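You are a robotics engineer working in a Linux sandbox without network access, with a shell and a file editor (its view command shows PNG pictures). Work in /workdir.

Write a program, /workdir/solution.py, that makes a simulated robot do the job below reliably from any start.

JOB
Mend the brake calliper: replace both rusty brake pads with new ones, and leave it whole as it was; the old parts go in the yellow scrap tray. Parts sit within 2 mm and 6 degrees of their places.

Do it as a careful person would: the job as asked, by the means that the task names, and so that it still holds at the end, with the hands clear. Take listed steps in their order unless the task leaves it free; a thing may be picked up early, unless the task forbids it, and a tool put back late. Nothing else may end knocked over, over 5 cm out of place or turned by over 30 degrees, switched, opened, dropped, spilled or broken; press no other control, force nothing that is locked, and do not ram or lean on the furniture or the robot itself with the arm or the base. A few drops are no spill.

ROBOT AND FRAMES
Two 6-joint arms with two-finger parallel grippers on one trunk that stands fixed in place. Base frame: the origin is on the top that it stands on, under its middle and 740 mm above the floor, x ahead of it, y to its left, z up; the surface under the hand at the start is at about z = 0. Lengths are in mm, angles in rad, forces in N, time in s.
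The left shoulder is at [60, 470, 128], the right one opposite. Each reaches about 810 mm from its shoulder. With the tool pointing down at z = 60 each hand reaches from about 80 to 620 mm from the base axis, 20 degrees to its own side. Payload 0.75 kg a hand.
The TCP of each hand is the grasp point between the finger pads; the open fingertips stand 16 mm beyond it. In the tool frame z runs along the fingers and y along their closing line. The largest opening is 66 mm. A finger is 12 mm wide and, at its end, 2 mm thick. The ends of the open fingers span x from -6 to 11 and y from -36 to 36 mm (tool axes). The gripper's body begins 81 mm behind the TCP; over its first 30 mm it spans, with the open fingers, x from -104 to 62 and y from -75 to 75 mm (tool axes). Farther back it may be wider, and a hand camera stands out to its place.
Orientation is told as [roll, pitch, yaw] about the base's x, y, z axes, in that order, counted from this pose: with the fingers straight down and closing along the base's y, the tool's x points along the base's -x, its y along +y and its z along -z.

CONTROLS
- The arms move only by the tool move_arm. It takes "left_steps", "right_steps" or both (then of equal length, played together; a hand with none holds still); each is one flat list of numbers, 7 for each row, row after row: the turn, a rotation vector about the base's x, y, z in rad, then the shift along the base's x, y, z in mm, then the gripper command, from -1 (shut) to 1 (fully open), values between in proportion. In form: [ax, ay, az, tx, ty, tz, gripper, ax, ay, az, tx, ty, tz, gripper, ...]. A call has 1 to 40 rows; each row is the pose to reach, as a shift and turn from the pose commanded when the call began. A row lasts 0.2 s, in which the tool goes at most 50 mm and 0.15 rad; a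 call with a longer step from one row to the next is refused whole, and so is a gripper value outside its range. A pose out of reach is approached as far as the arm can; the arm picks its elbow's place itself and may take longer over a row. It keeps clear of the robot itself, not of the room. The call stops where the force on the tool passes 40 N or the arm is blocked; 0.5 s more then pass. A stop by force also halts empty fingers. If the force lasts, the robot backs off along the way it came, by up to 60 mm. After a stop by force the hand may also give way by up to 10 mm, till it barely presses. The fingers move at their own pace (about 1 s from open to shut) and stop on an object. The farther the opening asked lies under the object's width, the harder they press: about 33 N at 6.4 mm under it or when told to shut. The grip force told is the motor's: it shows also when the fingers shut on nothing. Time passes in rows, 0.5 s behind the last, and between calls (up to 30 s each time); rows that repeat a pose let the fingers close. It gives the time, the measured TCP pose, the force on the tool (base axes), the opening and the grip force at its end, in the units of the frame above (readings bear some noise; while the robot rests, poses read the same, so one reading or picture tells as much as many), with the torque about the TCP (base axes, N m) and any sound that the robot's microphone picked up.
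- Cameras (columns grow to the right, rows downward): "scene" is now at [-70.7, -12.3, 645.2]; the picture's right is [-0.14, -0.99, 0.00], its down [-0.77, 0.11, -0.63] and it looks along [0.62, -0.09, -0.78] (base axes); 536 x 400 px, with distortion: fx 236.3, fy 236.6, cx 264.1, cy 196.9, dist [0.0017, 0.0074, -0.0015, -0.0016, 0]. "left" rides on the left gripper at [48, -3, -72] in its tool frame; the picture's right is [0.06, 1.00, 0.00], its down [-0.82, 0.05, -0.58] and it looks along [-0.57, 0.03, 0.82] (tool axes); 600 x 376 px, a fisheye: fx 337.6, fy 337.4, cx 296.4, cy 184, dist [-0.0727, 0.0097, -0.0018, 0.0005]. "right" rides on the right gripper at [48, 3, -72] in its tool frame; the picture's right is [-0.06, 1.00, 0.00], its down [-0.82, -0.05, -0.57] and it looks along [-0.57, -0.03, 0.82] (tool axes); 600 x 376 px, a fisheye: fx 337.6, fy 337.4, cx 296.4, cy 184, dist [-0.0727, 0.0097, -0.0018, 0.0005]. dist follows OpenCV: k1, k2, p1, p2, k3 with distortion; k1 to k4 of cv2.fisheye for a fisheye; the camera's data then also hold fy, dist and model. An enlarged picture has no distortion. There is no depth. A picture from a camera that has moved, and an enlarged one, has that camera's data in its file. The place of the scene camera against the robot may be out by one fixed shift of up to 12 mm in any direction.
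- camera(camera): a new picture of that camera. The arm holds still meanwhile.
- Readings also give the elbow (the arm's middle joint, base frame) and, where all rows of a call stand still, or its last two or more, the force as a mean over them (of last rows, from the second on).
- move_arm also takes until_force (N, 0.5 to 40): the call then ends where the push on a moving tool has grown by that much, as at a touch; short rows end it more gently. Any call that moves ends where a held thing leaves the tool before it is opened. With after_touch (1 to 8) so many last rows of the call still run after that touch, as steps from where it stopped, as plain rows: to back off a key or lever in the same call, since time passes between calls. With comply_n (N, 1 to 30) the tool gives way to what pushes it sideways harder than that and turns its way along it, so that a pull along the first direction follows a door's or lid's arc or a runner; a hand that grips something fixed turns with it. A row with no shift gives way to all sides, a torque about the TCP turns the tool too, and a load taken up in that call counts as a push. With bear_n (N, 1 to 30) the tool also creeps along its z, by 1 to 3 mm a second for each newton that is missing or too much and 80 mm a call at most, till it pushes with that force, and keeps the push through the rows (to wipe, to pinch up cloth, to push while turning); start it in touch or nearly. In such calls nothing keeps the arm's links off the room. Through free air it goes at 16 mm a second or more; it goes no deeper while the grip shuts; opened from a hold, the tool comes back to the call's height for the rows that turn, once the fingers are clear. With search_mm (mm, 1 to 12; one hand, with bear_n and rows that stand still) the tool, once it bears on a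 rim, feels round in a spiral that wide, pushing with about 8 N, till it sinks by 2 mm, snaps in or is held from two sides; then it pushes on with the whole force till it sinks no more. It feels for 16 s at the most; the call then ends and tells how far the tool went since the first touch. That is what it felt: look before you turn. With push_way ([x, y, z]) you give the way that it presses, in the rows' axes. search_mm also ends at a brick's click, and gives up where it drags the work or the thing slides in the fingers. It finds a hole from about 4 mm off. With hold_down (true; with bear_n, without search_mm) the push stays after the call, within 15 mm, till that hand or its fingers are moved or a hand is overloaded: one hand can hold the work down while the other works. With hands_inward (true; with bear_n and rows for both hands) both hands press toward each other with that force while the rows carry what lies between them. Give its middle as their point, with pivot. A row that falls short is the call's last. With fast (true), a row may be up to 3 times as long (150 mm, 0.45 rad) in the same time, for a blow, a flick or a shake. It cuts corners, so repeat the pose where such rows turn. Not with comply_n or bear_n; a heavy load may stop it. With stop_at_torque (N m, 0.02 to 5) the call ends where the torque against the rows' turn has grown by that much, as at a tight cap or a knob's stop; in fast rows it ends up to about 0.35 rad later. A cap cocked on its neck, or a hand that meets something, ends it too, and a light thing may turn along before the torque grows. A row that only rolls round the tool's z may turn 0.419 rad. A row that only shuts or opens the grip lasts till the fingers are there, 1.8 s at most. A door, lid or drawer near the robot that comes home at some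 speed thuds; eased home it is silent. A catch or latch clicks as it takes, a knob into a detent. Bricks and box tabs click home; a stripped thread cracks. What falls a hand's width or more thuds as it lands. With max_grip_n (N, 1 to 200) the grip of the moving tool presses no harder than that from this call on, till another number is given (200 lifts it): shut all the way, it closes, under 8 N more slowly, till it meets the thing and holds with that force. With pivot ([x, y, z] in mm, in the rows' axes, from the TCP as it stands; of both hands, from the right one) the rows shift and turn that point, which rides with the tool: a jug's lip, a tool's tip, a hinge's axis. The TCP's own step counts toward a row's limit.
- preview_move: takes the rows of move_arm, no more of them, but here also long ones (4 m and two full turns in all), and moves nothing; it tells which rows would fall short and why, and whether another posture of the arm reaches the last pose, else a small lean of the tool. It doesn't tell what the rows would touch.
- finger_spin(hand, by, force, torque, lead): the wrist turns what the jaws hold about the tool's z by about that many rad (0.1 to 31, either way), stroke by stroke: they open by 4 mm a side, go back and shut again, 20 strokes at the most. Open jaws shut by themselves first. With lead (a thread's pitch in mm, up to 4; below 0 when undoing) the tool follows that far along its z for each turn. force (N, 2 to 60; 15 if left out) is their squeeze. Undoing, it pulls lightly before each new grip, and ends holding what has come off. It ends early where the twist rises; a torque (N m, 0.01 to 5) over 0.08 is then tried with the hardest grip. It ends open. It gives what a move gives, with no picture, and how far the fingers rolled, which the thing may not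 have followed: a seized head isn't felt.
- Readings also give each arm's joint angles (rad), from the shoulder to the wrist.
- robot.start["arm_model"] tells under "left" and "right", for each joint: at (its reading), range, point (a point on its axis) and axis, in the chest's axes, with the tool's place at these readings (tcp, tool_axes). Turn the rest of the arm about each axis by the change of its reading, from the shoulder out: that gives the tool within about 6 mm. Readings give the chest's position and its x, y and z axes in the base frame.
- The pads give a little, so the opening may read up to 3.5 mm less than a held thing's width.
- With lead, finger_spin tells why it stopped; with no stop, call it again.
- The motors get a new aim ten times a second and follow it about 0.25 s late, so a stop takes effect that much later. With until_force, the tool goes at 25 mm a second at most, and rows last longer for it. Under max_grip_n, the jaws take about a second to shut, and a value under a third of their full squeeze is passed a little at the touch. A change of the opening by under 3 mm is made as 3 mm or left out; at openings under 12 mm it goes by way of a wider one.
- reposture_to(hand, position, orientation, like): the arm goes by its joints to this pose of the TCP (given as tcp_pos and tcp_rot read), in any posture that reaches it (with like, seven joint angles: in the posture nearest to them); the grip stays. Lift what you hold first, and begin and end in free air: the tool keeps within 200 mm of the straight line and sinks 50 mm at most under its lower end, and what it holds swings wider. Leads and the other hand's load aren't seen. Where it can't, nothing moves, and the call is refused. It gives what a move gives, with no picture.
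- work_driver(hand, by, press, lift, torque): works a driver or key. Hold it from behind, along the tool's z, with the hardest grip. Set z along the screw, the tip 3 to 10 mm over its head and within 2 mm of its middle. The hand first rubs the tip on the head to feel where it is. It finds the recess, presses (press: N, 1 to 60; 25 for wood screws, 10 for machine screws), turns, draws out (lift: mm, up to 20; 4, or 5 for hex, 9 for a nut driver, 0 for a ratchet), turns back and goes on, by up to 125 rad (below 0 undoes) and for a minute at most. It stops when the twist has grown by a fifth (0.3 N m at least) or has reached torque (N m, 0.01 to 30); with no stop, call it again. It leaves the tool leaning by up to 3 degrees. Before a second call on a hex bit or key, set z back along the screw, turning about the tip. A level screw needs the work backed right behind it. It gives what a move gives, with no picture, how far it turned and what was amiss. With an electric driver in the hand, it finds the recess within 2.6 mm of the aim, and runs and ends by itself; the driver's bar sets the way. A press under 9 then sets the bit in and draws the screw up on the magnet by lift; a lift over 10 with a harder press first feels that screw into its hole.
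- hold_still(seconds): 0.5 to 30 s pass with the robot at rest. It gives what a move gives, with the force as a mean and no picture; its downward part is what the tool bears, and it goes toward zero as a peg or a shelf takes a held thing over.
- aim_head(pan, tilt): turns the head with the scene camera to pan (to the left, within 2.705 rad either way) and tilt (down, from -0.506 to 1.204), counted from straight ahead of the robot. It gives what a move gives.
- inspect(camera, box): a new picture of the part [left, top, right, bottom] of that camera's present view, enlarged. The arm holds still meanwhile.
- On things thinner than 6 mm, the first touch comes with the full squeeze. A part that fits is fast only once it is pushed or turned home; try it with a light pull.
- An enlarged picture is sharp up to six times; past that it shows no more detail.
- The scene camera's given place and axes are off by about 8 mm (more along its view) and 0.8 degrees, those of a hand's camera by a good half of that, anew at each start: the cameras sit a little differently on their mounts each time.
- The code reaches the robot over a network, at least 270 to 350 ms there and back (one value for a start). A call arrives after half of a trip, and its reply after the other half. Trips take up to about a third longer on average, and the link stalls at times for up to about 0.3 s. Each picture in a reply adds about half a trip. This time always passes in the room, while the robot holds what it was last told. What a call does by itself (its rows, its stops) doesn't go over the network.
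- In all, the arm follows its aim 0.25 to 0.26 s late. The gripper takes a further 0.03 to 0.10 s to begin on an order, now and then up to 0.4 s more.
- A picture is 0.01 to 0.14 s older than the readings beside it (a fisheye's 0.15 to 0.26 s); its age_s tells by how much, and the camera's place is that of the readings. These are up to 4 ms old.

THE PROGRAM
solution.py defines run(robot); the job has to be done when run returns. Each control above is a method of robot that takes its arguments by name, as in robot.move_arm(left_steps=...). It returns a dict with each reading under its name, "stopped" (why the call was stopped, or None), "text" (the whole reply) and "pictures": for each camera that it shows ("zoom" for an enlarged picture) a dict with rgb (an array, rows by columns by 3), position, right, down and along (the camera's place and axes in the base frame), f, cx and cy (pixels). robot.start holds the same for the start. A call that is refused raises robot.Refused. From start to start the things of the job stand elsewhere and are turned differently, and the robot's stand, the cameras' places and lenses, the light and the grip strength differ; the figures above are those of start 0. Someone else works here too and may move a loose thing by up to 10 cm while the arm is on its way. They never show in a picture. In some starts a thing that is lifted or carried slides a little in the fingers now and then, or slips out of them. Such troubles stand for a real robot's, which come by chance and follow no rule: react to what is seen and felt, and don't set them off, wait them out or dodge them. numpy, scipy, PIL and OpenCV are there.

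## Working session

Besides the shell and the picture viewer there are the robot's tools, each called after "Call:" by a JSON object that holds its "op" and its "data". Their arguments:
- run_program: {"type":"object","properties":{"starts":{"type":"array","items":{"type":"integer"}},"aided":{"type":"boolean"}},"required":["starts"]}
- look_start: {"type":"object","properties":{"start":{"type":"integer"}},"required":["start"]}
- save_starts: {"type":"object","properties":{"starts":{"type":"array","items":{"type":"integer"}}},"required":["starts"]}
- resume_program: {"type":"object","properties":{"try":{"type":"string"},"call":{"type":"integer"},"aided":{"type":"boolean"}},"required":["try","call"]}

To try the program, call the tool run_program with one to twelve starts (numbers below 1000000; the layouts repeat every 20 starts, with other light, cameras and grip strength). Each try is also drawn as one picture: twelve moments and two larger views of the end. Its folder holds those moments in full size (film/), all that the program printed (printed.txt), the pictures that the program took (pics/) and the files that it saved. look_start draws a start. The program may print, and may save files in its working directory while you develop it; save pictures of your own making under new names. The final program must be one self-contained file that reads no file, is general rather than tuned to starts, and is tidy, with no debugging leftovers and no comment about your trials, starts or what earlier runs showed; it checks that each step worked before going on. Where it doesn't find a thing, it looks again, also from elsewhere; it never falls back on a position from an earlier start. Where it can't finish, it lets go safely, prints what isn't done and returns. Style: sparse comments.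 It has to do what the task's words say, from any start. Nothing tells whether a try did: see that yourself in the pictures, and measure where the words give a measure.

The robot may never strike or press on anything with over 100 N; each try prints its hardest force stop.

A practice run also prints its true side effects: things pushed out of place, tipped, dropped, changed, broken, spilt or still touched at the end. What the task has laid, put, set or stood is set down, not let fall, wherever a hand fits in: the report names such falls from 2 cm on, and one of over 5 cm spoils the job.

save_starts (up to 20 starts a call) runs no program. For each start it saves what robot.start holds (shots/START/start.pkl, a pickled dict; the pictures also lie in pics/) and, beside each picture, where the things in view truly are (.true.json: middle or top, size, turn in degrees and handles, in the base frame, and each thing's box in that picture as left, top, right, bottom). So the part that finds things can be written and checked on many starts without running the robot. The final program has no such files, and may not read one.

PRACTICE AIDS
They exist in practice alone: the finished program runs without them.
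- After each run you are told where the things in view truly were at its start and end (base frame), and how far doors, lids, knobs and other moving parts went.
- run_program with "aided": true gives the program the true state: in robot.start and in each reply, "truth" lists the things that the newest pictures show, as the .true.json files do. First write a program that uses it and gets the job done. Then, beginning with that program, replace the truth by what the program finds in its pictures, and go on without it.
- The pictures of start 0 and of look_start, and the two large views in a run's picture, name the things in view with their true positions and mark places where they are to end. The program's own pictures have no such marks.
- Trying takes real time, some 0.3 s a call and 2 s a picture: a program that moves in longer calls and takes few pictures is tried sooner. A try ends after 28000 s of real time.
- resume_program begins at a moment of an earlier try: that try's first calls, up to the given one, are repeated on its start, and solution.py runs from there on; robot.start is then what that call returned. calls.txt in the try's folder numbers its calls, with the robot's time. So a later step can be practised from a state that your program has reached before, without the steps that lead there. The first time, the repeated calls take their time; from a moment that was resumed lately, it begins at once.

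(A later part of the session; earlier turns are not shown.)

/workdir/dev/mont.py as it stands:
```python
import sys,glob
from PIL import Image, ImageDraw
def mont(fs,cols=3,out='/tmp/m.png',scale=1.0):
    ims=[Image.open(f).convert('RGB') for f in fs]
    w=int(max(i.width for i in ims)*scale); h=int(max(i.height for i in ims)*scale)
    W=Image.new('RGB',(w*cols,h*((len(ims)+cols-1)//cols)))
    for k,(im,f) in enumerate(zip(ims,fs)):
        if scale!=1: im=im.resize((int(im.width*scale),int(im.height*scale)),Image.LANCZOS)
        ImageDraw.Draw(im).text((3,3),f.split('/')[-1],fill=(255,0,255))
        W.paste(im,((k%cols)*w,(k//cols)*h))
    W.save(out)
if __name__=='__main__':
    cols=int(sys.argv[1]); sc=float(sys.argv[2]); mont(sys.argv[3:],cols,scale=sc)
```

```bash
cd /workdir && ls -la . src dev runs && cat src/10_geometry.py src/20_models.py
```

```text
.:
total 40
drwxr-xr-x  8 agent agent 4096 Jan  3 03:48 .
drwxr-xr-x 22 root  root  4096 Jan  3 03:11 ..
drwxr-xr-x  2 agent agent 4096 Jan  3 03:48 dev
drwxr-xr-x  2 agent agent 4096 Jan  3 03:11 pics
drwxr-xr-x 10 agent agent 4096 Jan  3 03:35 runs
drwxr-xr-x 22 agent agent 4096 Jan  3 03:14 shots
-rw-r--r--  1 agent agent 4434 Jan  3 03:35 solution.py
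drwxr-xr-x  2 agent agent 4096 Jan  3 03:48 src
drwxr-xr-x  3 agent agent 4096 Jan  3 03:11 start0

dev:
total 84
drwxr-xr-x 2 agent agent 4096 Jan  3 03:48 .
drwxr-xr-x 8 agent agent 4096 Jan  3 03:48 ..
-rw-r--r-- 1 agent agent 1408 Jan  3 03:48 S.py
-rw-r--r-- 1 agent agent 3539 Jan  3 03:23 ba.py
-rw-r--r-- 1 agent agent 2301 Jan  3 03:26 cal0.pkl
-rw-r--r-- 1 agent agent 3323 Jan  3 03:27 cal1.pkl
-rw-r--r-- 1 agent agent 2368 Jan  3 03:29 cal2.pkl
-rw-r--r-- 1 agent agent 3971 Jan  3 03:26 calib.py
-rw-r--r-- 1 agent agent 1057 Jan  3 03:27 calib1.py
-rw-r--r-- 1 agent agent 2996 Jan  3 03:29 calib2.py
-rw-r--r-- 1 agent agent 1330 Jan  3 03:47 colstat.py
-rw-r--r-- 1 agent agent 4949 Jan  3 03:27 geo.py
-rw-r--r-- 1 agent agent 1211 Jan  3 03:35 kin.py
-rw-r--r-- 1 agent agent 1632 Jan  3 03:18 lib0.py
-rw-r--r-- 1 agent agent 2962 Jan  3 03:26 model.py
-rw-r--r-- 1 agent agent  670 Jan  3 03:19 mont.py
-rw-r--r-- 1 agent agent 1580 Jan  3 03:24 poses_c.pkl
-rw-r--r-- 1 agent agent  905 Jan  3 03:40 sysid.py
-rw-r--r-- 1 agent agent  775 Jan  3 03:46 sysid2.py
-rw-r--r-- 1 agent agent  737 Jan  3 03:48 t_finger.py

runs:
total 40
drwxr-xr-x 10 agent agent 4096 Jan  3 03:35 .
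drwxr-xr-x  8 agent agent 4096 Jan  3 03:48 ..
drwxr-xr-x  4 agent agent 4096 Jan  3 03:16 002_start3
drwxr-xr-x  4 agent agent 4096 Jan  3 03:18 003_start0
drwxr-xr-x  4 agent agent 4096 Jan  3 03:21 004_start0
drwxr-xr-x  4 agent agent 4096 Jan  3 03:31 005_start0
drwxr-xr-x  4 agent agent 4096 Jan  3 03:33 006_start0
drwxr-xr-x  4 agent agent 4096 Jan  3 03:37 007_start0
drwxr-xr-x  4 agent agent 4096 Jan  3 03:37 007_start1
drwxr-xr-x  4 agent agent 4096 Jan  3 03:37 007_start5

src:
total 32
drwxr-xr-x 2 agent agent 4096 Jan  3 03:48 .
drwxr-xr-x 8 agent agent 4096 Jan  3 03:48 ..
-rw-r--r-- 1 agent agent 4662 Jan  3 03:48 10_geometry.py
-rw-r--r-- 1 agent agent 2989 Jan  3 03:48 20_models.py
-rw-r--r-- 1 agent agent 8932 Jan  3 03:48 30_vision.py
"""Replace the two pads of a brake calliper.

Every part is found by fitting a 3D model to the camera pictures, and the hands are steered by those fits.
Frames are 4x4 matrices, lengths are in mm.
"""
import cv2
import numpy as np
from scipy.spatial import ConvexHull
from scipy.spatial.transform import Rotation

inv, norm, rad = np.linalg.inv, np.linalg.norm, np.radians
X, Y, Z = np.eye(3)


# ---------------------------------------------------------------- frames

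def frame(R, p=(0, 0, 0)):
    T = np.eye(4)
    T[:3, :3], T[:3, 3] = R, p
    return T


def shift(*p):
    return frame(np.eye(3), np.ravel(p))


def turn(v):
    return frame(Rotation.from_rotvec(v).as_matrix())


def rotvec(T):
    return Rotation.from_matrix(T[:3, :3]).as_rotvec()


def apply(T, P):
    return np.asarray(P, float) @ T[:3, :3].T + T[:3, 3]


def unit(v):
    return v / np.maximum(norm(v, axis=-1, keepdims=True), 1e-12)


def offset(A, B):
    """Shift and turn, in the common frame, that take A to B."""
    return np.r_[B[:3, 3] - A[:3, 3], rotvec(B @ inv(A))]


def nudge(T, d):
    return frame((turn(d[3:]) @ T)[:3, :3], T[:3, 3] + d[:3])


def heading(T):
    return np.arctan2(T[1, 0], T[0, 0])


# ---------------------------------------------------------------- models

OTHER, GREEN, IRON, BLACK, STEEL, LINING, GOLD, YELLOW, RUST, RED, WOOD = range(11)
# Mean and spread of log(r/g), log(g/b) and log brightness.
COLOURS = np.array([
    [0, 0, 0, 1, 1, 1],
    [-0.28, 0.13, 4.5, 0.09, 0.09, 0.7],
    [0.03, 0.02, 4.3, 0.07, 0.08, 0.55],
    [0.01, 0.02, 3.8, 0.07, 0.08, 0.35],
    [0.00, 0.03, 5.1, 0.09, 0.11, 0.6],
    [0.04, 0.05, 4.6, 0.07, 0.09, 0.7],
    [0.21, 0.70, 4.5, 0.09, 0.22, 0.8],
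    [0.20, 1.05, 4.8, 0.10, 0.35, 0.6],
    [0.36, 0.24, 4.3, 0.08, 0.09, 0.7],
    [0.95, 0.12, 4.3, 0.32, 0.17, 0.8],
    [0.18, 0.26, 4.9, 0.06, 0.08, 0.6]], np.float32)


def prism(outline, axis, lo, hi):
    outline = np.asarray(outline, float)
    return np.vstack([np.insert(outline, axis, h, 1) for h in (lo, hi)])


def box(x0, x1, y0, y1, z0, z1):
    return prism([(x0, y0), (x1, y0), (x1, y1), (x0, y1)], 2, z0, z1)


def lathe(a, b, axis, profile, sides=24, phase=0.0):
    t = phase + np.arange(sides) * 2 * np.pi / sides
    return np.vstack([np.insert(np.c_[a + r * np.cos(t), b + r * np.sin(t)], axis, h, 1) for h, r in profile])


def mirrored(half):
    return np.vstack([half, np.multiply(half, [-1, 1])])


def rounded(hx, hy, z0, z1, r):
    ball = lathe(0, 0, 2, [(r * np.sin(a), r * np.cos(a)) for a in rad(np.arange(-90, 91, 22.5))], 16)
    return np.vstack([ball + corner for corner in box(r - hx, hx - r, r - hy, hy - r, z0 + r, z1 - r)])


class Body:
    """A union of convex solids, each (points, colour); those in `hiding` only hide what lies behind them."""

    def __init__(self, solids, hiding=()):
        self.solids, edges = [], []
        for k, (points, colour) in enumerate([*solids, *hiding]):
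            hull = ConvexHull(points)
            planes = hull.equations[np.unique(hull.equations.round(4), axis=0, return_index=True)[1]]
            middle = (points.max(0) + points.min(0)) / 2
            self.solids.append((planes, colour, middle, norm(points - middle, axis=1).max()))
            for face, (corners, beside) in enumerate(zip(hull.simplices, hull.neighbors)):
                for c, other in enumerate(beside):
                    n1, n2 = hull.equations[face, :3], hull.equations[other, :3]
                    if k < len(solids) and other > face and n1 @ n2 < 0.99999:
                        edges.append(np.r_[points[np.delete(corners, c)].ravel(), n1, n2])
        self.edges = np.array(edges)
        points = np.vstack([points for points, _ in solids])
        self.corners = box(*np.c_[points.min(0), points.max(0)].ravel())
        self.middle = self.corners.mean(0)

    def cast(self, eye, rays):
        far, colours, normals = np.full(len(rays), np.inf), np.zeros(len(rays), int), np.zeros((len(rays), 3))
        for planes, colour, middle, radius in self.solids:
            v = middle - eye
            near = np.flatnonzero(v @ v - (rays @ v) ** 2 < radius ** 2)
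            slope = rays[near] @ planes[:, :3].T
            slope[np.abs(slope) < 1e-9] = 1e-9
            t = -(planes[:, :3] @ eye + planes[:, 3]) / slope
            entry = np.where(slope < 0, t, -np.inf)
            t_in, t_out = entry.max(1), np.where(slope > 0, t, np.inf).min(1)
            hit = (t_in < t_out) & (t_in > 0) & (t_in < far[near])
            k = near[hit]
            far[k], colours[k], normals[k] = t_in[hit], colour, planes[entry[hit].argmax(1), :3]
        return far, colours, normals


def calliper_model():
    """Origin under the middle of the base plate; the pin enters along +y."""
    housing = rounded(47.1, 26, 30, 64, 6.8)
    solids = [(box(-64, 64, -74.1, 74.1, 0.3, 7.6), IRON),
              (lathe(-18, 40, 2, [(69, 7), (74, 7)], 6), STEEL),
              (lathe(18, 42, 2, [(68, 4), (76, 4)], 12), IRON),
              (box(-38.8, 38.8, -0.7, 0.7, 40, 64), STEEL)]
    hiding = [(lathe(-18, 40, 2, [(60, 8), (69, 8)]), OTHER), (box(-44, 44, -20, 20, 38, 40), OTHER),
              (box(-25, 25, -18, 18, 7, 31), IRON)]
    for s in (-1, 1):
        side, end = housing.copy(), housing.copy()
        side[:, 1] = s * np.maximum(s * side[:, 1], 14.5)
        end[:, 0] = s * np.maximum(s * end[:, 0], 42)
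        solids += [(side, GOLD), (end, GOLD),
                   (lathe(0, 81, 1, [(s * 13.4, 8.55), (s * 22.55, 8.55)]), GOLD),
                   (prism(mirrored([(12, 63), (8.5, 81)]), 1, s * 13.45, s * 22.5), GOLD),
                   (lathe(s * 18, 46, 1, [(20, 16.5), (47, 16.5), (50, 13.5)]), GOLD),
                   (lathe(s * 51.4, 47.2, 1, [(-4, 5.8), (-2, 7.8), (14.7, 7.8), (16.7, 5.8)]), GOLD)]
        solids += [(lathe(s * 53, t * 63, 2, [(7.6, 4.1), (11, 4.1)], 6), STEEL) for t in (-1, 1)]
        hiding += [(prism([(s * 44, 36), (s * 44, 54), (s * 84, 40), (s * 84, 16), (s * 70, 16)], 1, -11, -4), IRON),
                   (lathe(s * 51.4, 47.2, 1, [(16, 7), (37, 7)], 12), IRON)]
    return Body(solids, hiding)


def pad_model(colour):
    """Origin in the middle of the back's lower edge; the lining faces +y and the ear points along z."""
    solids = [(prism(mirrored([(35, 0), (38, 3), (38, 25), (33, 29), (10, 31)]), 1, 0, 3.6), colour),
              (prism(mirrored([(10, 25), (10, 47), (6, 51)]), 1, 0, 3.6), colour)]
    solids += [(prism([(s * 0.8, 3.6), (s * 33.3, 3.6), (s * 32, 8.2), (s * 0.8, 8.2)], 2, 1, 24.8), LINING)
               for s in (-1, 1)]
    return Body(solids, [(lathe(0, 41, 1, [(-0.02, 3.75), (3.62, 3.75)], 12), OTHER)])


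def finger_model(opening):
    """In the tool frame."""
    def part(side, near, far):
        return np.vstack([box(-5 - 0.385 * s, 5 + 0.235 * s, side * (opening / 2 - 0.6 + 0.1 * s),
                              side * (opening / 2 + 0.5 + 0.5 * min(s, 50)), 16 - s, 16 - s) for s in (near, far)])
    return Body([(part(s, 0, 30), BLACK) for s in (-1, 1)], [(part(s, 29, 70), BLACK) for s in (-1, 1)])


CALLIPER, OLD_PAD, NEW_PAD = calliper_model(), pad_model(RUST), pad_model(RED)
# The pin's origin is under its head, and it points along +y.
PIN = Body([(lathe(0, 0, 1, [(-16, 6.95), (0, 6.95)], 6, np.pi / 2), STEEL),
            (lathe(0, 0, 1, [(0, 2.5), (43, 2.5), (47, 1)], 12), STEEL)])
STAND = Body([(box(-26, 26, -40, 40, 0, 6), WOOD)]
             + [(box(-26, 26, y0, y1, 6, 19.7), WOOD) for y0, y1 in ((-40, -30), (-20, 20), (30, 40))])
PIN_SEAT = shift(0, -22.5, 81)
PAD_SEATS = [turn(Z * a) @ shift(0, -10.6, 40) @ turn(X * -0.02) for a in (0, np.pi)]
```

```bash
cd /workdir && cat src/30_vision.py dev/S.py dev/lib0.py dev/kin.py dev/t_finger.py
```

```text
# ---------------------------------------------------------------- vision

def features(rgb, blur=1.0):
    x = np.log(cv2.GaussianBlur(rgb.astype(np.float32), (0, 0), blur) + 10)
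    return np.dstack([x[..., 0] - x[..., 1], x[..., 1] - x[..., 2], x.mean(2)])


def likeness(F, colour):
    c = COLOURS[colour]
    return np.exp(-0.5 * np.sum(((F - c[..., :3]) / c[..., 3:]) ** 2, -1))


def sample(image, uv):
    uv = uv.astype(np.float32)
    return cv2.remap(image, uv[..., 0], uv[..., 1], cv2.INTER_LINEAR, borderMode=cv2.BORDER_REPLICATE)


class Picture:
    def __init__(self, data, tint=0.0):
        self.data, self.rgb = data, np.asarray(data['rgb'])
        self.size = np.array(self.rgb.shape[1::-1])
        self.focal = np.array([data['f'], data.get('fy', data['f'])])
        self.centre = np.array([data['cx'], data['cy']])
        axes = np.array([data['right'], data['down'], data['along']]).T
        self.pose = frame(Rotation.from_matrix(axes).as_matrix(), data['position'])
        self.features = features(self.rgb) - np.float32(tint)

    def tint(self):
        """The camera's colour cast, judged by the green bench."""
        bench = self.features[likeness(self.features, GREEN) > 0.3]
        return np.r_[np.median(bench[:, :2], 0) - COLOURS[GREEN, :2], 0] if len(bench) > 2000 else np.zeros(3)

    def project(self, P):
        xy = P[..., :2] / np.maximum(P[..., 2:], 1e-3)
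        r = np.maximum(norm(xy, axis=-1, keepdims=True), 1e-9)
        if self.data.get('model') == 'fisheye':
            xy = xy / r * np.arctan(r) * np.polyval(np.r_[self.data['dist'][::-1], 1], np.arctan(r) ** 2)
        elif 'dist' in self.data:
            k1, k2, p1, p2, k3 = self.data['dist']
            xy = xy * (np.polyval([k3, k2, k1, 1], r * r) + 2 * (xy @ [p2, p1])[..., None]) + r * r * [p2, p1]
        return self.centre + self.focal * xy

    def rays(self, uv):
        uv = np.asarray(uv, float)
        xy = (uv - self.centre) / self.focal
        for _ in range(25 if 'dist' in self.data else 0):
            miss = (uv - self.project(np.insert(xy, 2, 1, -1))) / self.focal
            grow = 1 + 0.5 * np.sum(xy * xy, -1, keepdims=True) if self.data.get('model') == 'fisheye' else 1
            xy = xy + miss * grow
        return unit(np.insert(xy, 2, 1, -1))

    def inside(self, uv, margin=3):
        return np.all((uv > margin) & (uv < self.size - 1 - margin), -1)


def cast(scene, rays):
    """Distance, colour and normal of what each ray meets in a list of (body, pose in the camera's frame)."""
    far, colours, normals = np.full(len(rays), 1e4), np.zeros(len(rays), int), np.zeros((len(rays), 3))
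    for body, T in scene:
        R = T[:3, :3]
        t, c, n = body.cast(-R.T @ T[:3, 3], rays @ R)
        k = t < far
        far[k], colours[k], normals[k] = t[k], c[k], n[k] @ R.T
    return far, colours, normals


def outline(body, T, others, count=700, gap=0.25):
    """Points on the body's visible edges, with the way across each and the colours on its two sides."""
    E = body.edges
    front1, front2 = (np.sum(E[:, k:k + 3] * (inv(T)[:3, 3] - E[:, :3]), 1) > 0 for k in (6, 9))
    E = E[(front1 != front2) | (front1 & (np.sum(E[:, 6:9] * E[:, 9:], 1) < 0.8))]
    span = E[:, 3:6] - E[:, :3]
    ends = np.cumsum(norm(span, axis=1))
    at = np.arange(0.2, ends[-1], max(0.5, ends[-1] / count / 2))
    k = np.searchsorted(ends, at)
    along = unit(span[k])
    P = E[k, 3:6] - along * (ends[k] - at)[:, None]
    Q = apply(T, P)
    across = unit(np.cross(Q, along @ T[:3, :3].T))
    scene = [(body, T), *others]
    (t1, c1, n1), (t2, c2, n2) = (cast(scene, unit(Q + s * gap * across)) for s in (-1, 1))
    distance = norm(Q, axis=1)
    seen = (np.maximum(t1, t2) > distance - 1) & (np.abs(np.minimum(t1, t2) - distance) < 4) & (Q[:, 2] > 20)
    seen &= (c1 != c2) | (np.abs(t1 - t2) > 4) | (np.sum(n1 * n2, 1) < 0.8)
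    return P[seen], along[seen], (across @ T[:3, :3])[seen], np.c_[c1, c2][seen]


def match_edges(pic, T, edges, reach):
    """For each model point, the likeliest picture edge within `reach` mm."""
    uv = pic.project(apply(T, edges[0]))
    P, along, across, colours = (e[pic.inside(uv)] for e in edges)
    if len(P) < 12:
        return None
    uv = pic.project(apply(T, P))
    tangent = unit(pic.project(apply(T, P + 0.1 * along)) - uv)
    step = (pic.project(apply(T, P + 0.1 * across)) - uv) * 10
    normal = tangent[:, ::-1] * [-1, 1]
    scale = np.median(np.abs(np.sum(step * normal, 1)))
    normal *= np.sign(np.sum(step * normal, 1))[:, None]
    pixels = max(reach * scale, 2.0)
    pitch = max(0.5, pixels / 20)
    side = int(np.ceil(2.5 / pitch))
    s = np.arange(-int(pixels / pitch) - side, int(pixels / pitch) + side + 1) * pitch
    line = uv[:, None] + s[:, None] * normal[:, None]
    image = cv2.GaussianBlur(np.sqrt(pic.rgb / np.float32(255)), (0, 0), max(0.8, pitch))
    profile = sum(sample(image, line + k * tangent[:, None]) for k in (-1.5, 0, 1.5)) / 3
    slope = norm(np.gradient(profile, axis=1), axis=2) / min(pitch, 1)
    F = sample(pic.features, line)
    own1, own2 = likeness(F, colours[:, :1]), likeness(F, colours[:, 1:])
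    fit1 = np.where(colours[:, :1] == OTHER, 1 - 0.8 * own2, own1)[:, :-2 * side]
    fit2 = np.where(colours[:, 1:] == OTHER, 1 - 0.8 * own1, own2)[:, 2 * side:]
    before, here, after = (slope[:, side + k:len(s) - side + k] for k in (-1, 0, 1))
    s = s[side:-side]
    quality = ((here >= before) & (here > after)) * np.clip(here / 0.04 - 0.15, 0, 1)
    quality = quality * np.sqrt(np.minimum(2 * fit1 + 0.02, 1) * np.minimum(2 * fit2 + 0.02, 1))
    best = np.arange(len(P)), (quality * (1 + 4 * np.minimum(here, 0.1)) * np.exp(-(s / pixels) ** 2)).argmax(1)
    bend = np.minimum(before - 2 * here + after, -1e-6)[best]
    found = s[best[1]] + pitch * np.clip(0.5 * (before - after)[best] / bend, -0.5, 0.5)
    return P, uv + found[:, None] * normal, normal, quality[best], pixels


def fit(pic, body, T, others=(), reaches=(4, 2.5, 1.5, 0.8, 0.5), spread=(20, 0.2), guess=None):
    """Refine a pose in the camera's frame. Returns it with the share of the model's edges that were found."""
    centred = shift(body.middle)
    guess = (T if guess is None else guess) @ centred
    prior = np.repeat(spread, 6 // len(spread)) ** -2.0
    share = 0.0
    for reach in reaches:
        matched = match_edges(pic, T, outline(body, T, others), reach)
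        if matched is None:
            return T, 0.0
        P, target, normal, quality, pixels = matched
        C, P = T @ centred, P - body.middle

        def miss(pose):
            return np.sum((pic.project(apply(pose, P)) - target) * normal, 1)

        for k in range(6):
            r = miss(C)
            J = np.array([(miss(C @ nudge(np.eye(4), d)) - r) / d.sum() for d in np.diag([1e-3] * 3 + [1e-5] * 3)]).T
            width = max(pixels * 0.6 * 0.75 ** k, 0.6)
            w = quality / (1 + (r / width) ** 2) ** 2 / (2 * width) ** 2
            drift = offset(np.eye(4), inv(guess) @ C)
            C = C @ nudge(np.eye(4), -np.linalg.solve(J.T @ (J * w[:, None]) + np.diag(prior),
                                                      J.T @ (w * r) + prior * drift))
        T = C @ inv(centred)
        share = np.mean((np.abs(miss(C)) < 0.5 * pixels) & (quality > 0.25))
    return T, share


def search(pic, body, T, others=(), reach=20):
    """Slide the model across the picture, by up to `reach` mm, to where its colours agree best."""
    uv = pic.project(apply(T, body.corners))
    middle = apply(T, body.middle)
    lo, hi = np.maximum(uv.min(0) - 15, 0), np.minimum(uv.max(0) + 15, pic.size - 1)
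    if np.any(hi < lo + 5) or middle[2] < 20:
        return T, 0.0
    uv = np.stack(np.meshgrid(*np.linspace(lo, hi, 60).T), -1).reshape(-1, 2)
    rays = pic.rays(uv)
    far, colours, _ = cast([(body, T)], rays)
    blocked = cast(others, rays)[0] < np.minimum(far, norm(middle))
    on = (colours != OTHER) & ~blocked
    around = (cv2.dilate(on.reshape(60, 60).astype(np.uint8), np.ones((7, 7))).ravel() > 0) & (far > 1e3) & ~blocked
    if on.sum() < 10:
        return T, 0.0
    steps = np.linspace(-1, 1, 41) * reach * pic.focal[0] / norm(middle)
    shifts = np.stack(np.meshgrid(steps, steps), -1).reshape(-1, 2)
    score, counted = np.zeros(len(shifts)), 0.0
    for colour in np.unique(colours[on]):
        like = np.sqrt(likeness(pic.features, colour))
        k = on & (colours == colour)
        weight = np.sqrt(k.sum())
        score += weight * sample(like, shifts[:, None] + uv[k]).mean(1)
        if around.any():
            score -= weight * 0.7 * sample(like, shifts[:, None] + uv[around]).mean(1)
        counted += weight
    score = score / counted - 0.03 * np.sum((shifts / steps[-1]) ** 2, 1)
    start = np.clip(pic.project(middle), 0, pic.size)
    a, b = pic.rays([start, start + shifts[score.argmax()]])
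    return turn(np.cross(a, b)) @ T, score.max()


import glob,pickle,json,sys,time
for _f in sorted(glob.glob('/workdir/src/*.py')): exec(compile(open(_f).read(),_f,'exec'))
np.set_printoptions(linewidth=200,suppress=True,precision=2)
def loadpic(run,n,kind='zoom'):
    j=json.load(open(f'runs/{run}/pics/{n:03d}_{kind}.json'))
    p={k:(np.array(v,float) if isinstance(v,list) else v) for k,v in j.items()}
    p['rgb']=cv2.imread(f'runs/{run}/pics/{n:03d}_{kind}.png')[...,::-1].copy()
    return p
def draw(pic,scene,scale=1,bodies=None,gamma=1):
    im=cv2.resize((255*(pic.rgb/255.)**gamma).astype(np.uint8),None,fx=scale,fy=scale,interpolation=cv2.INTER_CUBIC)
    for k,(b,T) in enumerate(scene):
        if bodies is not None and k not in bodies: continue
        P=outline(b,T,scene[:k]+scene[k+1:],2500)[0]
        for u,v in (pic.project(apply(T,P))+0.5)*scale-0.5:
            if 0<=u<im.shape[1]-1 and 0<=v<im.shape[0]-1: im[int(round(v)),int(round(u))]=[(0,255,255),(255,0,255),(255,255,0),(0,255,0)][k%4]
    return im
def tile(ims,cols,out='/tmp/m.png'):
    h=max(i.shape[0] for i in ims);w=max(i.shape[1] for i in ims)
    W=np.zeros((h*((len(ims)+cols-1)//cols),w*cols,3),np.uint8)
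    for k,i in enumerate(ims): W[(k//cols)*h:(k//cols)*h+i.shape[0],(k%cols)*w:(k%cols)*w+i.shape[1]]=i
    cv2.imwrite(out,W[...,::-1])
def tcp(r,h): return frame(Rotation.from_euler('xyz',r[h+'_tcp_rot']).as_matrix()@np.diag([-1.,1,-1]),r[h+'_tcp_pos'])
import numpy as np, pickle
from scipy.spatial.transform import Rotation as Rot
R0=np.diag([-1.,1.,-1.])
def rpy(r): return Rot.from_euler('xyz',r).as_matrix()@R0
class A:
    def __init__(s,robot):
        s.r=robot; s.last=robot.start; s.g={'left':1.,'right':1.}; s.log=[]
    def pose(s,h):
        return np.array(s.last[h+'_tcp_pos'],float), rpy(s.last[h+'_tcp_rot'])
    def keep(s,tag,r):
        if 'right_tcp_pos' in r: s.last=r
        s.log.append((tag,{k:v for k,v in r.items()},{k:v for k,v in s.last.items() if k!='pictures'}))
        return r
    def rel(s,h,d,w=(0,0,0),g=None,step=30,hold=0,**k):
        d=np.array(d,float); w=np.array(w,float)
        if g is not None: s.g[h]=g
        n=int(max(1,np.ceil(np.linalg.norm(d)/step),np.ceil(np.linalg.norm(w)/0.12)))
        rows=[]
        for i in list(range(1,n+1))+[n]*hold: rows+=list(w*i/n)+list(d*i/n)+[s.g[h]]
        r=s.r.move_arm(**{h+'_steps':[float(x) for x in rows]},**k)
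        return s.keep('move',r)
    def go(s,h,p,R,**k):
        p0,Ra=s.pose(h)
        r=s.rel(h,np.array(p)-p0,Rot.from_matrix(R@Ra.T).as_rotvec(),**k)
        p1,R1=s.pose(h)
        print('go',h,np.round(p,1),'err',np.round(p1-p,1),np.round(np.degrees(Rot.from_matrix(R1@R.T).as_rotvec()),2),'F',r[h+'_wrist_force'],r['stopped'],list(r['pictures']))
        return r
    def cam(s,c,tag=''): return s.keep('cam '+tag,s.r.camera(camera=c))
    def zoom(s,c,box,tag=''): return s.keep('zoom '+tag,s.r.inspect(camera=c,box=[int(b) for b in box]))
    def save(s): pickle.dump(s.log,open('log.pkl','wb'))
def truth(d,name):
    return [t for t in d['truth'] if t['name']==name]
def _frame(R,p):
    T=np.eye(4);T[:3,:3]=R;T[:3,3]=p;return T
class Kin:
    def __init__(s,start,h):
        m=start['arm_model'][h]; s.use=[i for i,a in enumerate(m['axis']) if np.any(a)]
        C=_frame(np.array(start['chest axes']).T,start['chest position'])
        s.q0=np.array(m['at'])[s.use]; s.ax=np.array(m['axis'])[s.use]@C[:3,:3].T; s.ax/=np.linalg.norm(s.ax,axis=1)[:,None]
        s.pt=np.array(m['point'])[s.use]@C[:3,:3].T+C[:3,3]
        s.T0=C@_frame(Rot.from_matrix(np.array(m['tool_axes']).T).as_matrix(),m['tcp'])
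    def fk(s,q,jac=False):
        T=np.eye(4);ax=[];pt=[]
        for a,p,d in zip(s.ax,s.pt,q-s.q0):
            ax.append(T[:3,:3]@a);pt.append(T[:3,:3]@p+T[:3,3])
            R=Rot.from_rotvec(a*d).as_matrix();T=T@_frame(R,p-R@p)
        T=T@s.T0
        if not jac: return T
        ax=np.array(ax);return T,np.c_[np.cross(ax,T[:3,3]-np.array(pt)),ax].T
    def ik(s,G,q):
        q=np.array(q,float)
        for _ in range(30):
            T,J=s.fk(q,True);e=np.r_[G[:3,3]-T[:3,3],Rot.from_matrix(G[:3,:3]@T[:3,:3].T).as_rotvec()]
            d=np.linalg.solve(J,e);q+=d*min(1,0.3/max(np.abs(d).max(),1e-9))
            if np.abs(d).max()<1e-7:break
        return q
from S import *
ims=[];D=[]
FB=finger_model(66)
for i in range(20):
    s=pickle.load(open(f'shots/{i}/start.pkl','rb'))
    for h in ('left','right'):
        p=Picture(s['pictures'][h]); p=Picture(s['pictures'][h],p.tint()); T0=inv(p.pose)@tcp(s,h)
        t=time.time()
        T,sc=search(p,FB,T0,reach=12); T=frame(T0[:3,:3],T[:3,3]+ (T[:3,:3]-T0[:3,:3])@FB.middle)
        T,sh=fit(p,FB,T,reaches=(8,6,4,2.5,1.5,0.8,0.5),spread=(8,0.01),guess=T0)
        d=offset(np.eye(4),inv(T0)@T); D.append(d)
        print(i,h,round(sc,2),round(sh,2),d[:3],np.degrees(d[3:]),round(time.time()-t,2))
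        if h=='right' and i<6: ims.append(draw(p,[(FB,T)],gamma=0.7))
D=np.array(D);print(D[::2].mean(0),D[1::2].mean(0),D.std(0))
tile(ims,3)
```

```bash
cd /workdir && ls runs/004_start0/pics | head -100 | tr '\n' ' '; ls runs/005_start0/pics runs/006_start0/pics | tr '\n' ' '; python3 dev/mont.py 3 0.7 runs/004_start0/pics/097_zoom.png runs/004_start0/pics/102_zoom.png runs/004_start0/pics/107_zoom.png; cat solution.py | head -100
```

```text
000_left.json 000_left.png 000_right.json 000_right.png 000_scene.json 000_scene.png 006_right.json 006_right.png 007_zoom.json 007_zoom.png 011_right.json 011_right.png 012_zoom.json 012_zoom.png 015_right.json 015_right.png 016_zoom.json 016_zoom.png 020_right.json 020_right.png 021_zoom.json 021_zoom.png 024_right.json 024_right.png 026_zoom.json 026_zoom.png 029_right.json 029_right.png 030_zoom.json 030_zoom.png 034_right.json 034_right.png 035_zoom.json 035_zoom.png 038_right.json 038_right.png 040_zoom.json 040_zoom.png 043_right.json 043_right.png 044_zoom.json 044_zoom.png 048_right.json 048_right.png 049_zoom.json 049_zoom.png 053_right.json 053_right.png 054_zoom.json 054_zoom.png 057_right.json 057_right.png 059_zoom.json 059_zoom.png 062_right.json 062_right.png 063_zoom.json 063_zoom.png 068_right.json 068_right.png 069_zoom.json 069_zoom.png 073_right.json 073_right.png 074_zoom.json 074_zoom.png 077_right.json 077_right.png 078_zoom.json 078_zoom.png 082_right.json 082_right.png 083_zoom.json 083_zoom.png 087_right.json 087_right.png 088_zoom.json 088_zoom.png 092_right.json 092_right.png 093_zoom.json 093_zoom.png 096_right.json 096_right.png 097_zoom.json 097_zoom.png 101_right.json 101_right.png 102_zoom.json 102_zoom.png 106_right.json 106_right.png 107_zoom.json 107_zoom.png 109_zoom.json 109_zoom.png runs/005_start0/pics: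 000_left.json 000_left.png 000_right.json 000_right.png 000_scene.json 000_scene.png 004_right.json 004_right.png 006_zoom.json 006_zoom.png 008_right.json 008_right.png 009_zoom.json 009_zoom.png 011_right.json 011_right.png 012_zoom.json 012_zoom.png 015_right.json 015_right.png 016_zoom.json 016_zoom.png 018_right.json 018_right.png 019_zoom.json 019_zoom.png 022_right.json 022_right.png 023_zoom.json 023_zoom.png 026_left.json 026_left.png 027_zoom.json 027_zoom.png 030_left.json 030_left.png 031_zoom.json 031_zoom.png 033_left.json 033_left.png 034_zoom.json 034_zoom.png 037_left.json 037_left.png 038_zoom.json 038_zoom.png 040_left.json 040_left.png 041_zoom.json 041_zoom.png 043_left.json 043_left.png 044_zoom.json 044_zoom.png 047_scene.json 047_scene.png 048_zoom.json 048_zoom.png 050_scene.json 050_scene.png 051_zoom.json 051_zoom.png 053_scene.json 053_scene.png 054_zoom.json 054_zoom.png 056_scene.json 056_scene.png 057_zoom.json 057_zoom.png 059_scene.json 059_scene.png 060_zoom.json 060_zoom.png  runs/006_start0/pics: 000_left.json 000_left.png 000_right.json 000_right.png 000_scene.json 000_scene.png 008_left.json 008_left.png 009_zoom.json 009_zoom.png 012_left.json 012_left.png 013_zoom.json 013_zoom.png 017_left.json 017_left.png 018_zoom.json 018_zoom.png 021_left.json 021_left.png 022_zoom.json 022_zoom.png 026_left.json 026_left.png 027_zoom.json 027_zoom.png import numpy as np, pickle
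from scipy.spatial.transform import Rotation as Rot
R0=np.diag([-1.,1.,-1.])
def rpy(r): return Rot.from_euler('xyz',r).as_matrix()@R0
class A:
    def __init__(s,robot):
        s.r=robot; s.last=robot.start; s.g={'left':1.,'right':1.}; s.log=[]
    def pose(s,h):
        return np.array(s.last[h+'_tcp_pos'],float), rpy(s.last[h+'_tcp_rot'])
    def keep(s,tag,r):
        if 'right_tcp_pos' in r: s.last=r
        s.log.append((tag,{k:v for k,v in r.items()},{k:v for k,v in s.last.items() if k!='pictures'}))
        return r
    def rel(s,h,d,w=(0,0,0),g=None,step=30,hold=0,**k):
        d=np.array(d,float); w=np.array(w,float)
        if g is not None: s.g[h]=g
        n=int(max(1,np.ceil(np.linalg.norm(d)/step),np.ceil(np.linalg.norm(w)/0.12)))
        rows=[]
        for i in list(range(1,n+1))+[n]*hold: rows+=list(w*i/n)+list(d*i/n)+[s.g[h]]
        r=s.r.move_arm(**{h+'_steps':[float(x) for x in rows]},**k)
        return s.keep('move',r)
    def go(s,h,p,R,**k):
        p0,Ra=s.pose(h)
        r=s.rel(h,np.array(p)-p0,Rot.from_matrix(R@Ra.T).as_rotvec(),**k)
        p1,R1=s.pose(h)
        print('go',h,np.round(p,1),'err',np.round(p1-p,1),np.round(np.degrees(Rot.from_matrix(R1@R.T).as_rotvec()),2),'F',r[h+'_wrist_force'],r['stopped'],list(r['pictures']))
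        return r
    def cam(s,c,tag=''): return s.keep('cam '+tag,s.r.camera(camera=c))
    def zoom(s,c,box,tag=''): return s.keep('zoom '+tag,s.r.inspect(camera=c,box=[int(b) for b in box]))
    def save(s): pickle.dump(s.log,open('log.pkl','wb'))
def truth(d,name):
    return [t for t in d['truth'] if t['name']==name]
def _frame(R,p):
    T=np.eye(4);T[:3,:3]=R;T[:3,3]=p;return T
class Kin:
    def __init__(s,start,h):
        m=start['arm_model'][h]; s.use=[i for i,a in enumerate(m['axis']) if np.any(a)]
        C=_frame(np.array(start['chest axes']).T,start['chest position'])
        s.q0=np.array(m['at'])[s.use]; s.ax=np.array(m['axis'])[s.use]@C[:3,:3].T; s.ax/=np.linalg.norm(s.ax,axis=1)[:,None]
        s.pt=np.array(m['point'])[s.use]@C[:3,:3].T+C[:3,3]
        s.T0=C@_frame(Rot.from_matrix(np.array(m['tool_axes']).T).as_matrix(),m['tcp'])
    def fk(s,q,jac=False):
        T=np.eye(4);ax=[];pt=[]
        for a,p,d in zip(s.ax,s.pt,q-s.q0):
            ax.append(T[:3,:3]@a);pt.append(T[:3,:3]@p+T[:3,3])
            R=Rot.from_rotvec(a*d).as_matrix();T=T@_frame(R,p-R@p)
        T=T@s.T0
        if not jac: return T
        ax=np.array(ax);return T,np.c_[np.cross(ax,T[:3,3]-np.array(pt)),ax].T
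    def ik(s,G,q):
        q=np.array(q,float)
        for _ in range(30):
            T,J=s.fk(q,True);e=np.r_[G[:3,3]-T[:3,3],Rot.from_matrix(G[:3,:3]@T[:3,:3].T).as_rotvec()]
            d=np.linalg.solve(J,e);q+=d*min(1,0.3/max(np.abs(d).max(),1e-9))
            if np.abs(d).max()<1e-7:break
        return q
def run(robot):
    a=A(robot); a.log.append(('start',robot.start,None))
    a.rel('left',[0,200,0])
    h='right'; K=Kin(robot.start,h); st={'T':K.fk(K.q0),'c':K.q0.copy()}; rec=[]
    cal=np.array(truth(robot.start,'pad pin')[0]['centre'])+[0,7,-81]
    def goq(c,n=1,hold=0,tag='',pic=False):
        rows=[];T0=st['T']
        for i in list(range(1,n+1))+[n]*hold:
            T=K.fk(st['c']+(c-st['c'])*i/n); rows+=list(Rot.from_matrix(T[:3,:3]@T0[:3,:3].T).as_rotvec())+list(T[:3,3]-T0[:3,3])+[1]
        r=robot.move_arm(right_steps=[float(x) for x in rows]); st['T']=T; st['c']=c.copy()
        r['cmd']=c.copy(); r['tag']=tag; a.keep('move',r)
        if pic: a.cam(h,tag)
        return r
    G=_frame(Rot.from_euler('z',1.57).as_matrix()@Rot.from_euler('y',-0.2).as_matrix()@R0,cal+[0,-30,150])
    c0=K.ik(G,K.q0+[0,0,0,0,0,-1.5]); goq(c0,25,tag='a',pic=True)
    print(robot.preview_move(right_steps=[0,0,0,0,0,0,1])['text'])
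    print(robot.preview_move(right_steps=[0,0,0,0,900,0,1])['text'])
    r=robot.hold_still(seconds=2); r['cmd']=c0; r['tag']='hold'; a.keep('move',r)
    sg=np.array([1,1,1,1,1,1.])
    seq=list(range(1,11))+list(range(9,-11,-1))+list(range(-9,1))
    for k in seq: goq(c0+sg*k*np.array([.003,.002,.002,.004,.004,.004]),tag='stair',pic=(k%2==0))
    rng=np.random.default_rng(0)
    for i in range(25):
        G=_frame(Rot.from_euler('z',1.57+rng.normal()*0.25).as_matrix()@Rot.from_euler('y',-0.2+rng.normal()*0.12).as_matrix()@R0,cal+[0,-35,160]+rng.uniform(-1,1,3)*[25,25,25])
        goq(K.ik(G,c0),8,hold=i%2*2,tag='rand',pic=True)
    a.save()
```

View /tmp/m.png

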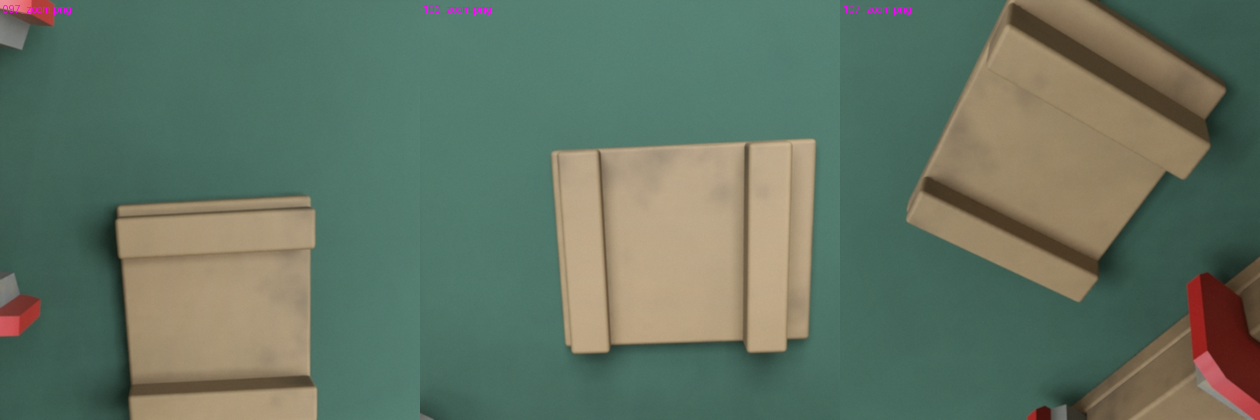

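View /workdir/start0/pics/000_scene.png

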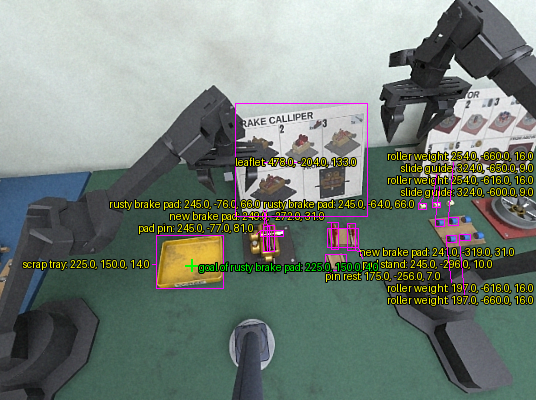

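```bash
cd /workdir && python3 dev/mont.py 4 0.55 runs/004_start0/pics/{007,012,016,021,026,030,035,040}_zoom.png; cp /tmp/m.png /tmp/m1.png; python3 dev/t_finger.py | tail -12
```

```text
14 right 0.77 0.52 [-1.28  0.54 -0.5 ] [ 0.06 -0.19 -0.08] 0.14
15 left 0.63 0.46 [  8.59  -3.89 -12.47] [ 0.12 -0.37  0.18] 0.14
15 right 0.65 0.49 [ 1.36 -1.66  6.49] [ 0.05 -0.23  0.  ] 0.15
16 left 0.77 0.45 [ 0.47 -4.02 -2.84] [ 0.33 -0.33  0.16] 0.14
16 right 0.76 0.65 [-2.99 -1.01  0.18] [0.11 1.25 0.34] 0.14
17 left 0.68 0.5 [  4.21  -2.   -11.86] [ 0.16 -0.25  0.05] 0.14
17 right 0.71 0.51 [ 8.69 -1.01 -1.46] [ 0.39 -0.01 -0.28] 0.14
18 left 0.69 0.67 [ 4.25  2.04 -9.55] [0.17 1.26 0.26] 0.14
18 right 0.72 0.58 [ 6.24  2.   -6.28] [ 0.36  0.35 -0.33] 0.14
19 left 0.66 0.52 [  6.59  -1.45 -14.77] [-0.06  0.02  0.04] 0.14
19 right 0.69 0.68 [ 4.58  6.57 -7.18] [ 0.05  1.14 -0.27] 0.14
[ 5.47 -2.18 -7.93  0.   -0.    0.  ] [ 3.67 -0.31 -2.57  0.    0.01 -0.  ] [3.61 2.78 5.65 0.   0.01 0.  ]
```

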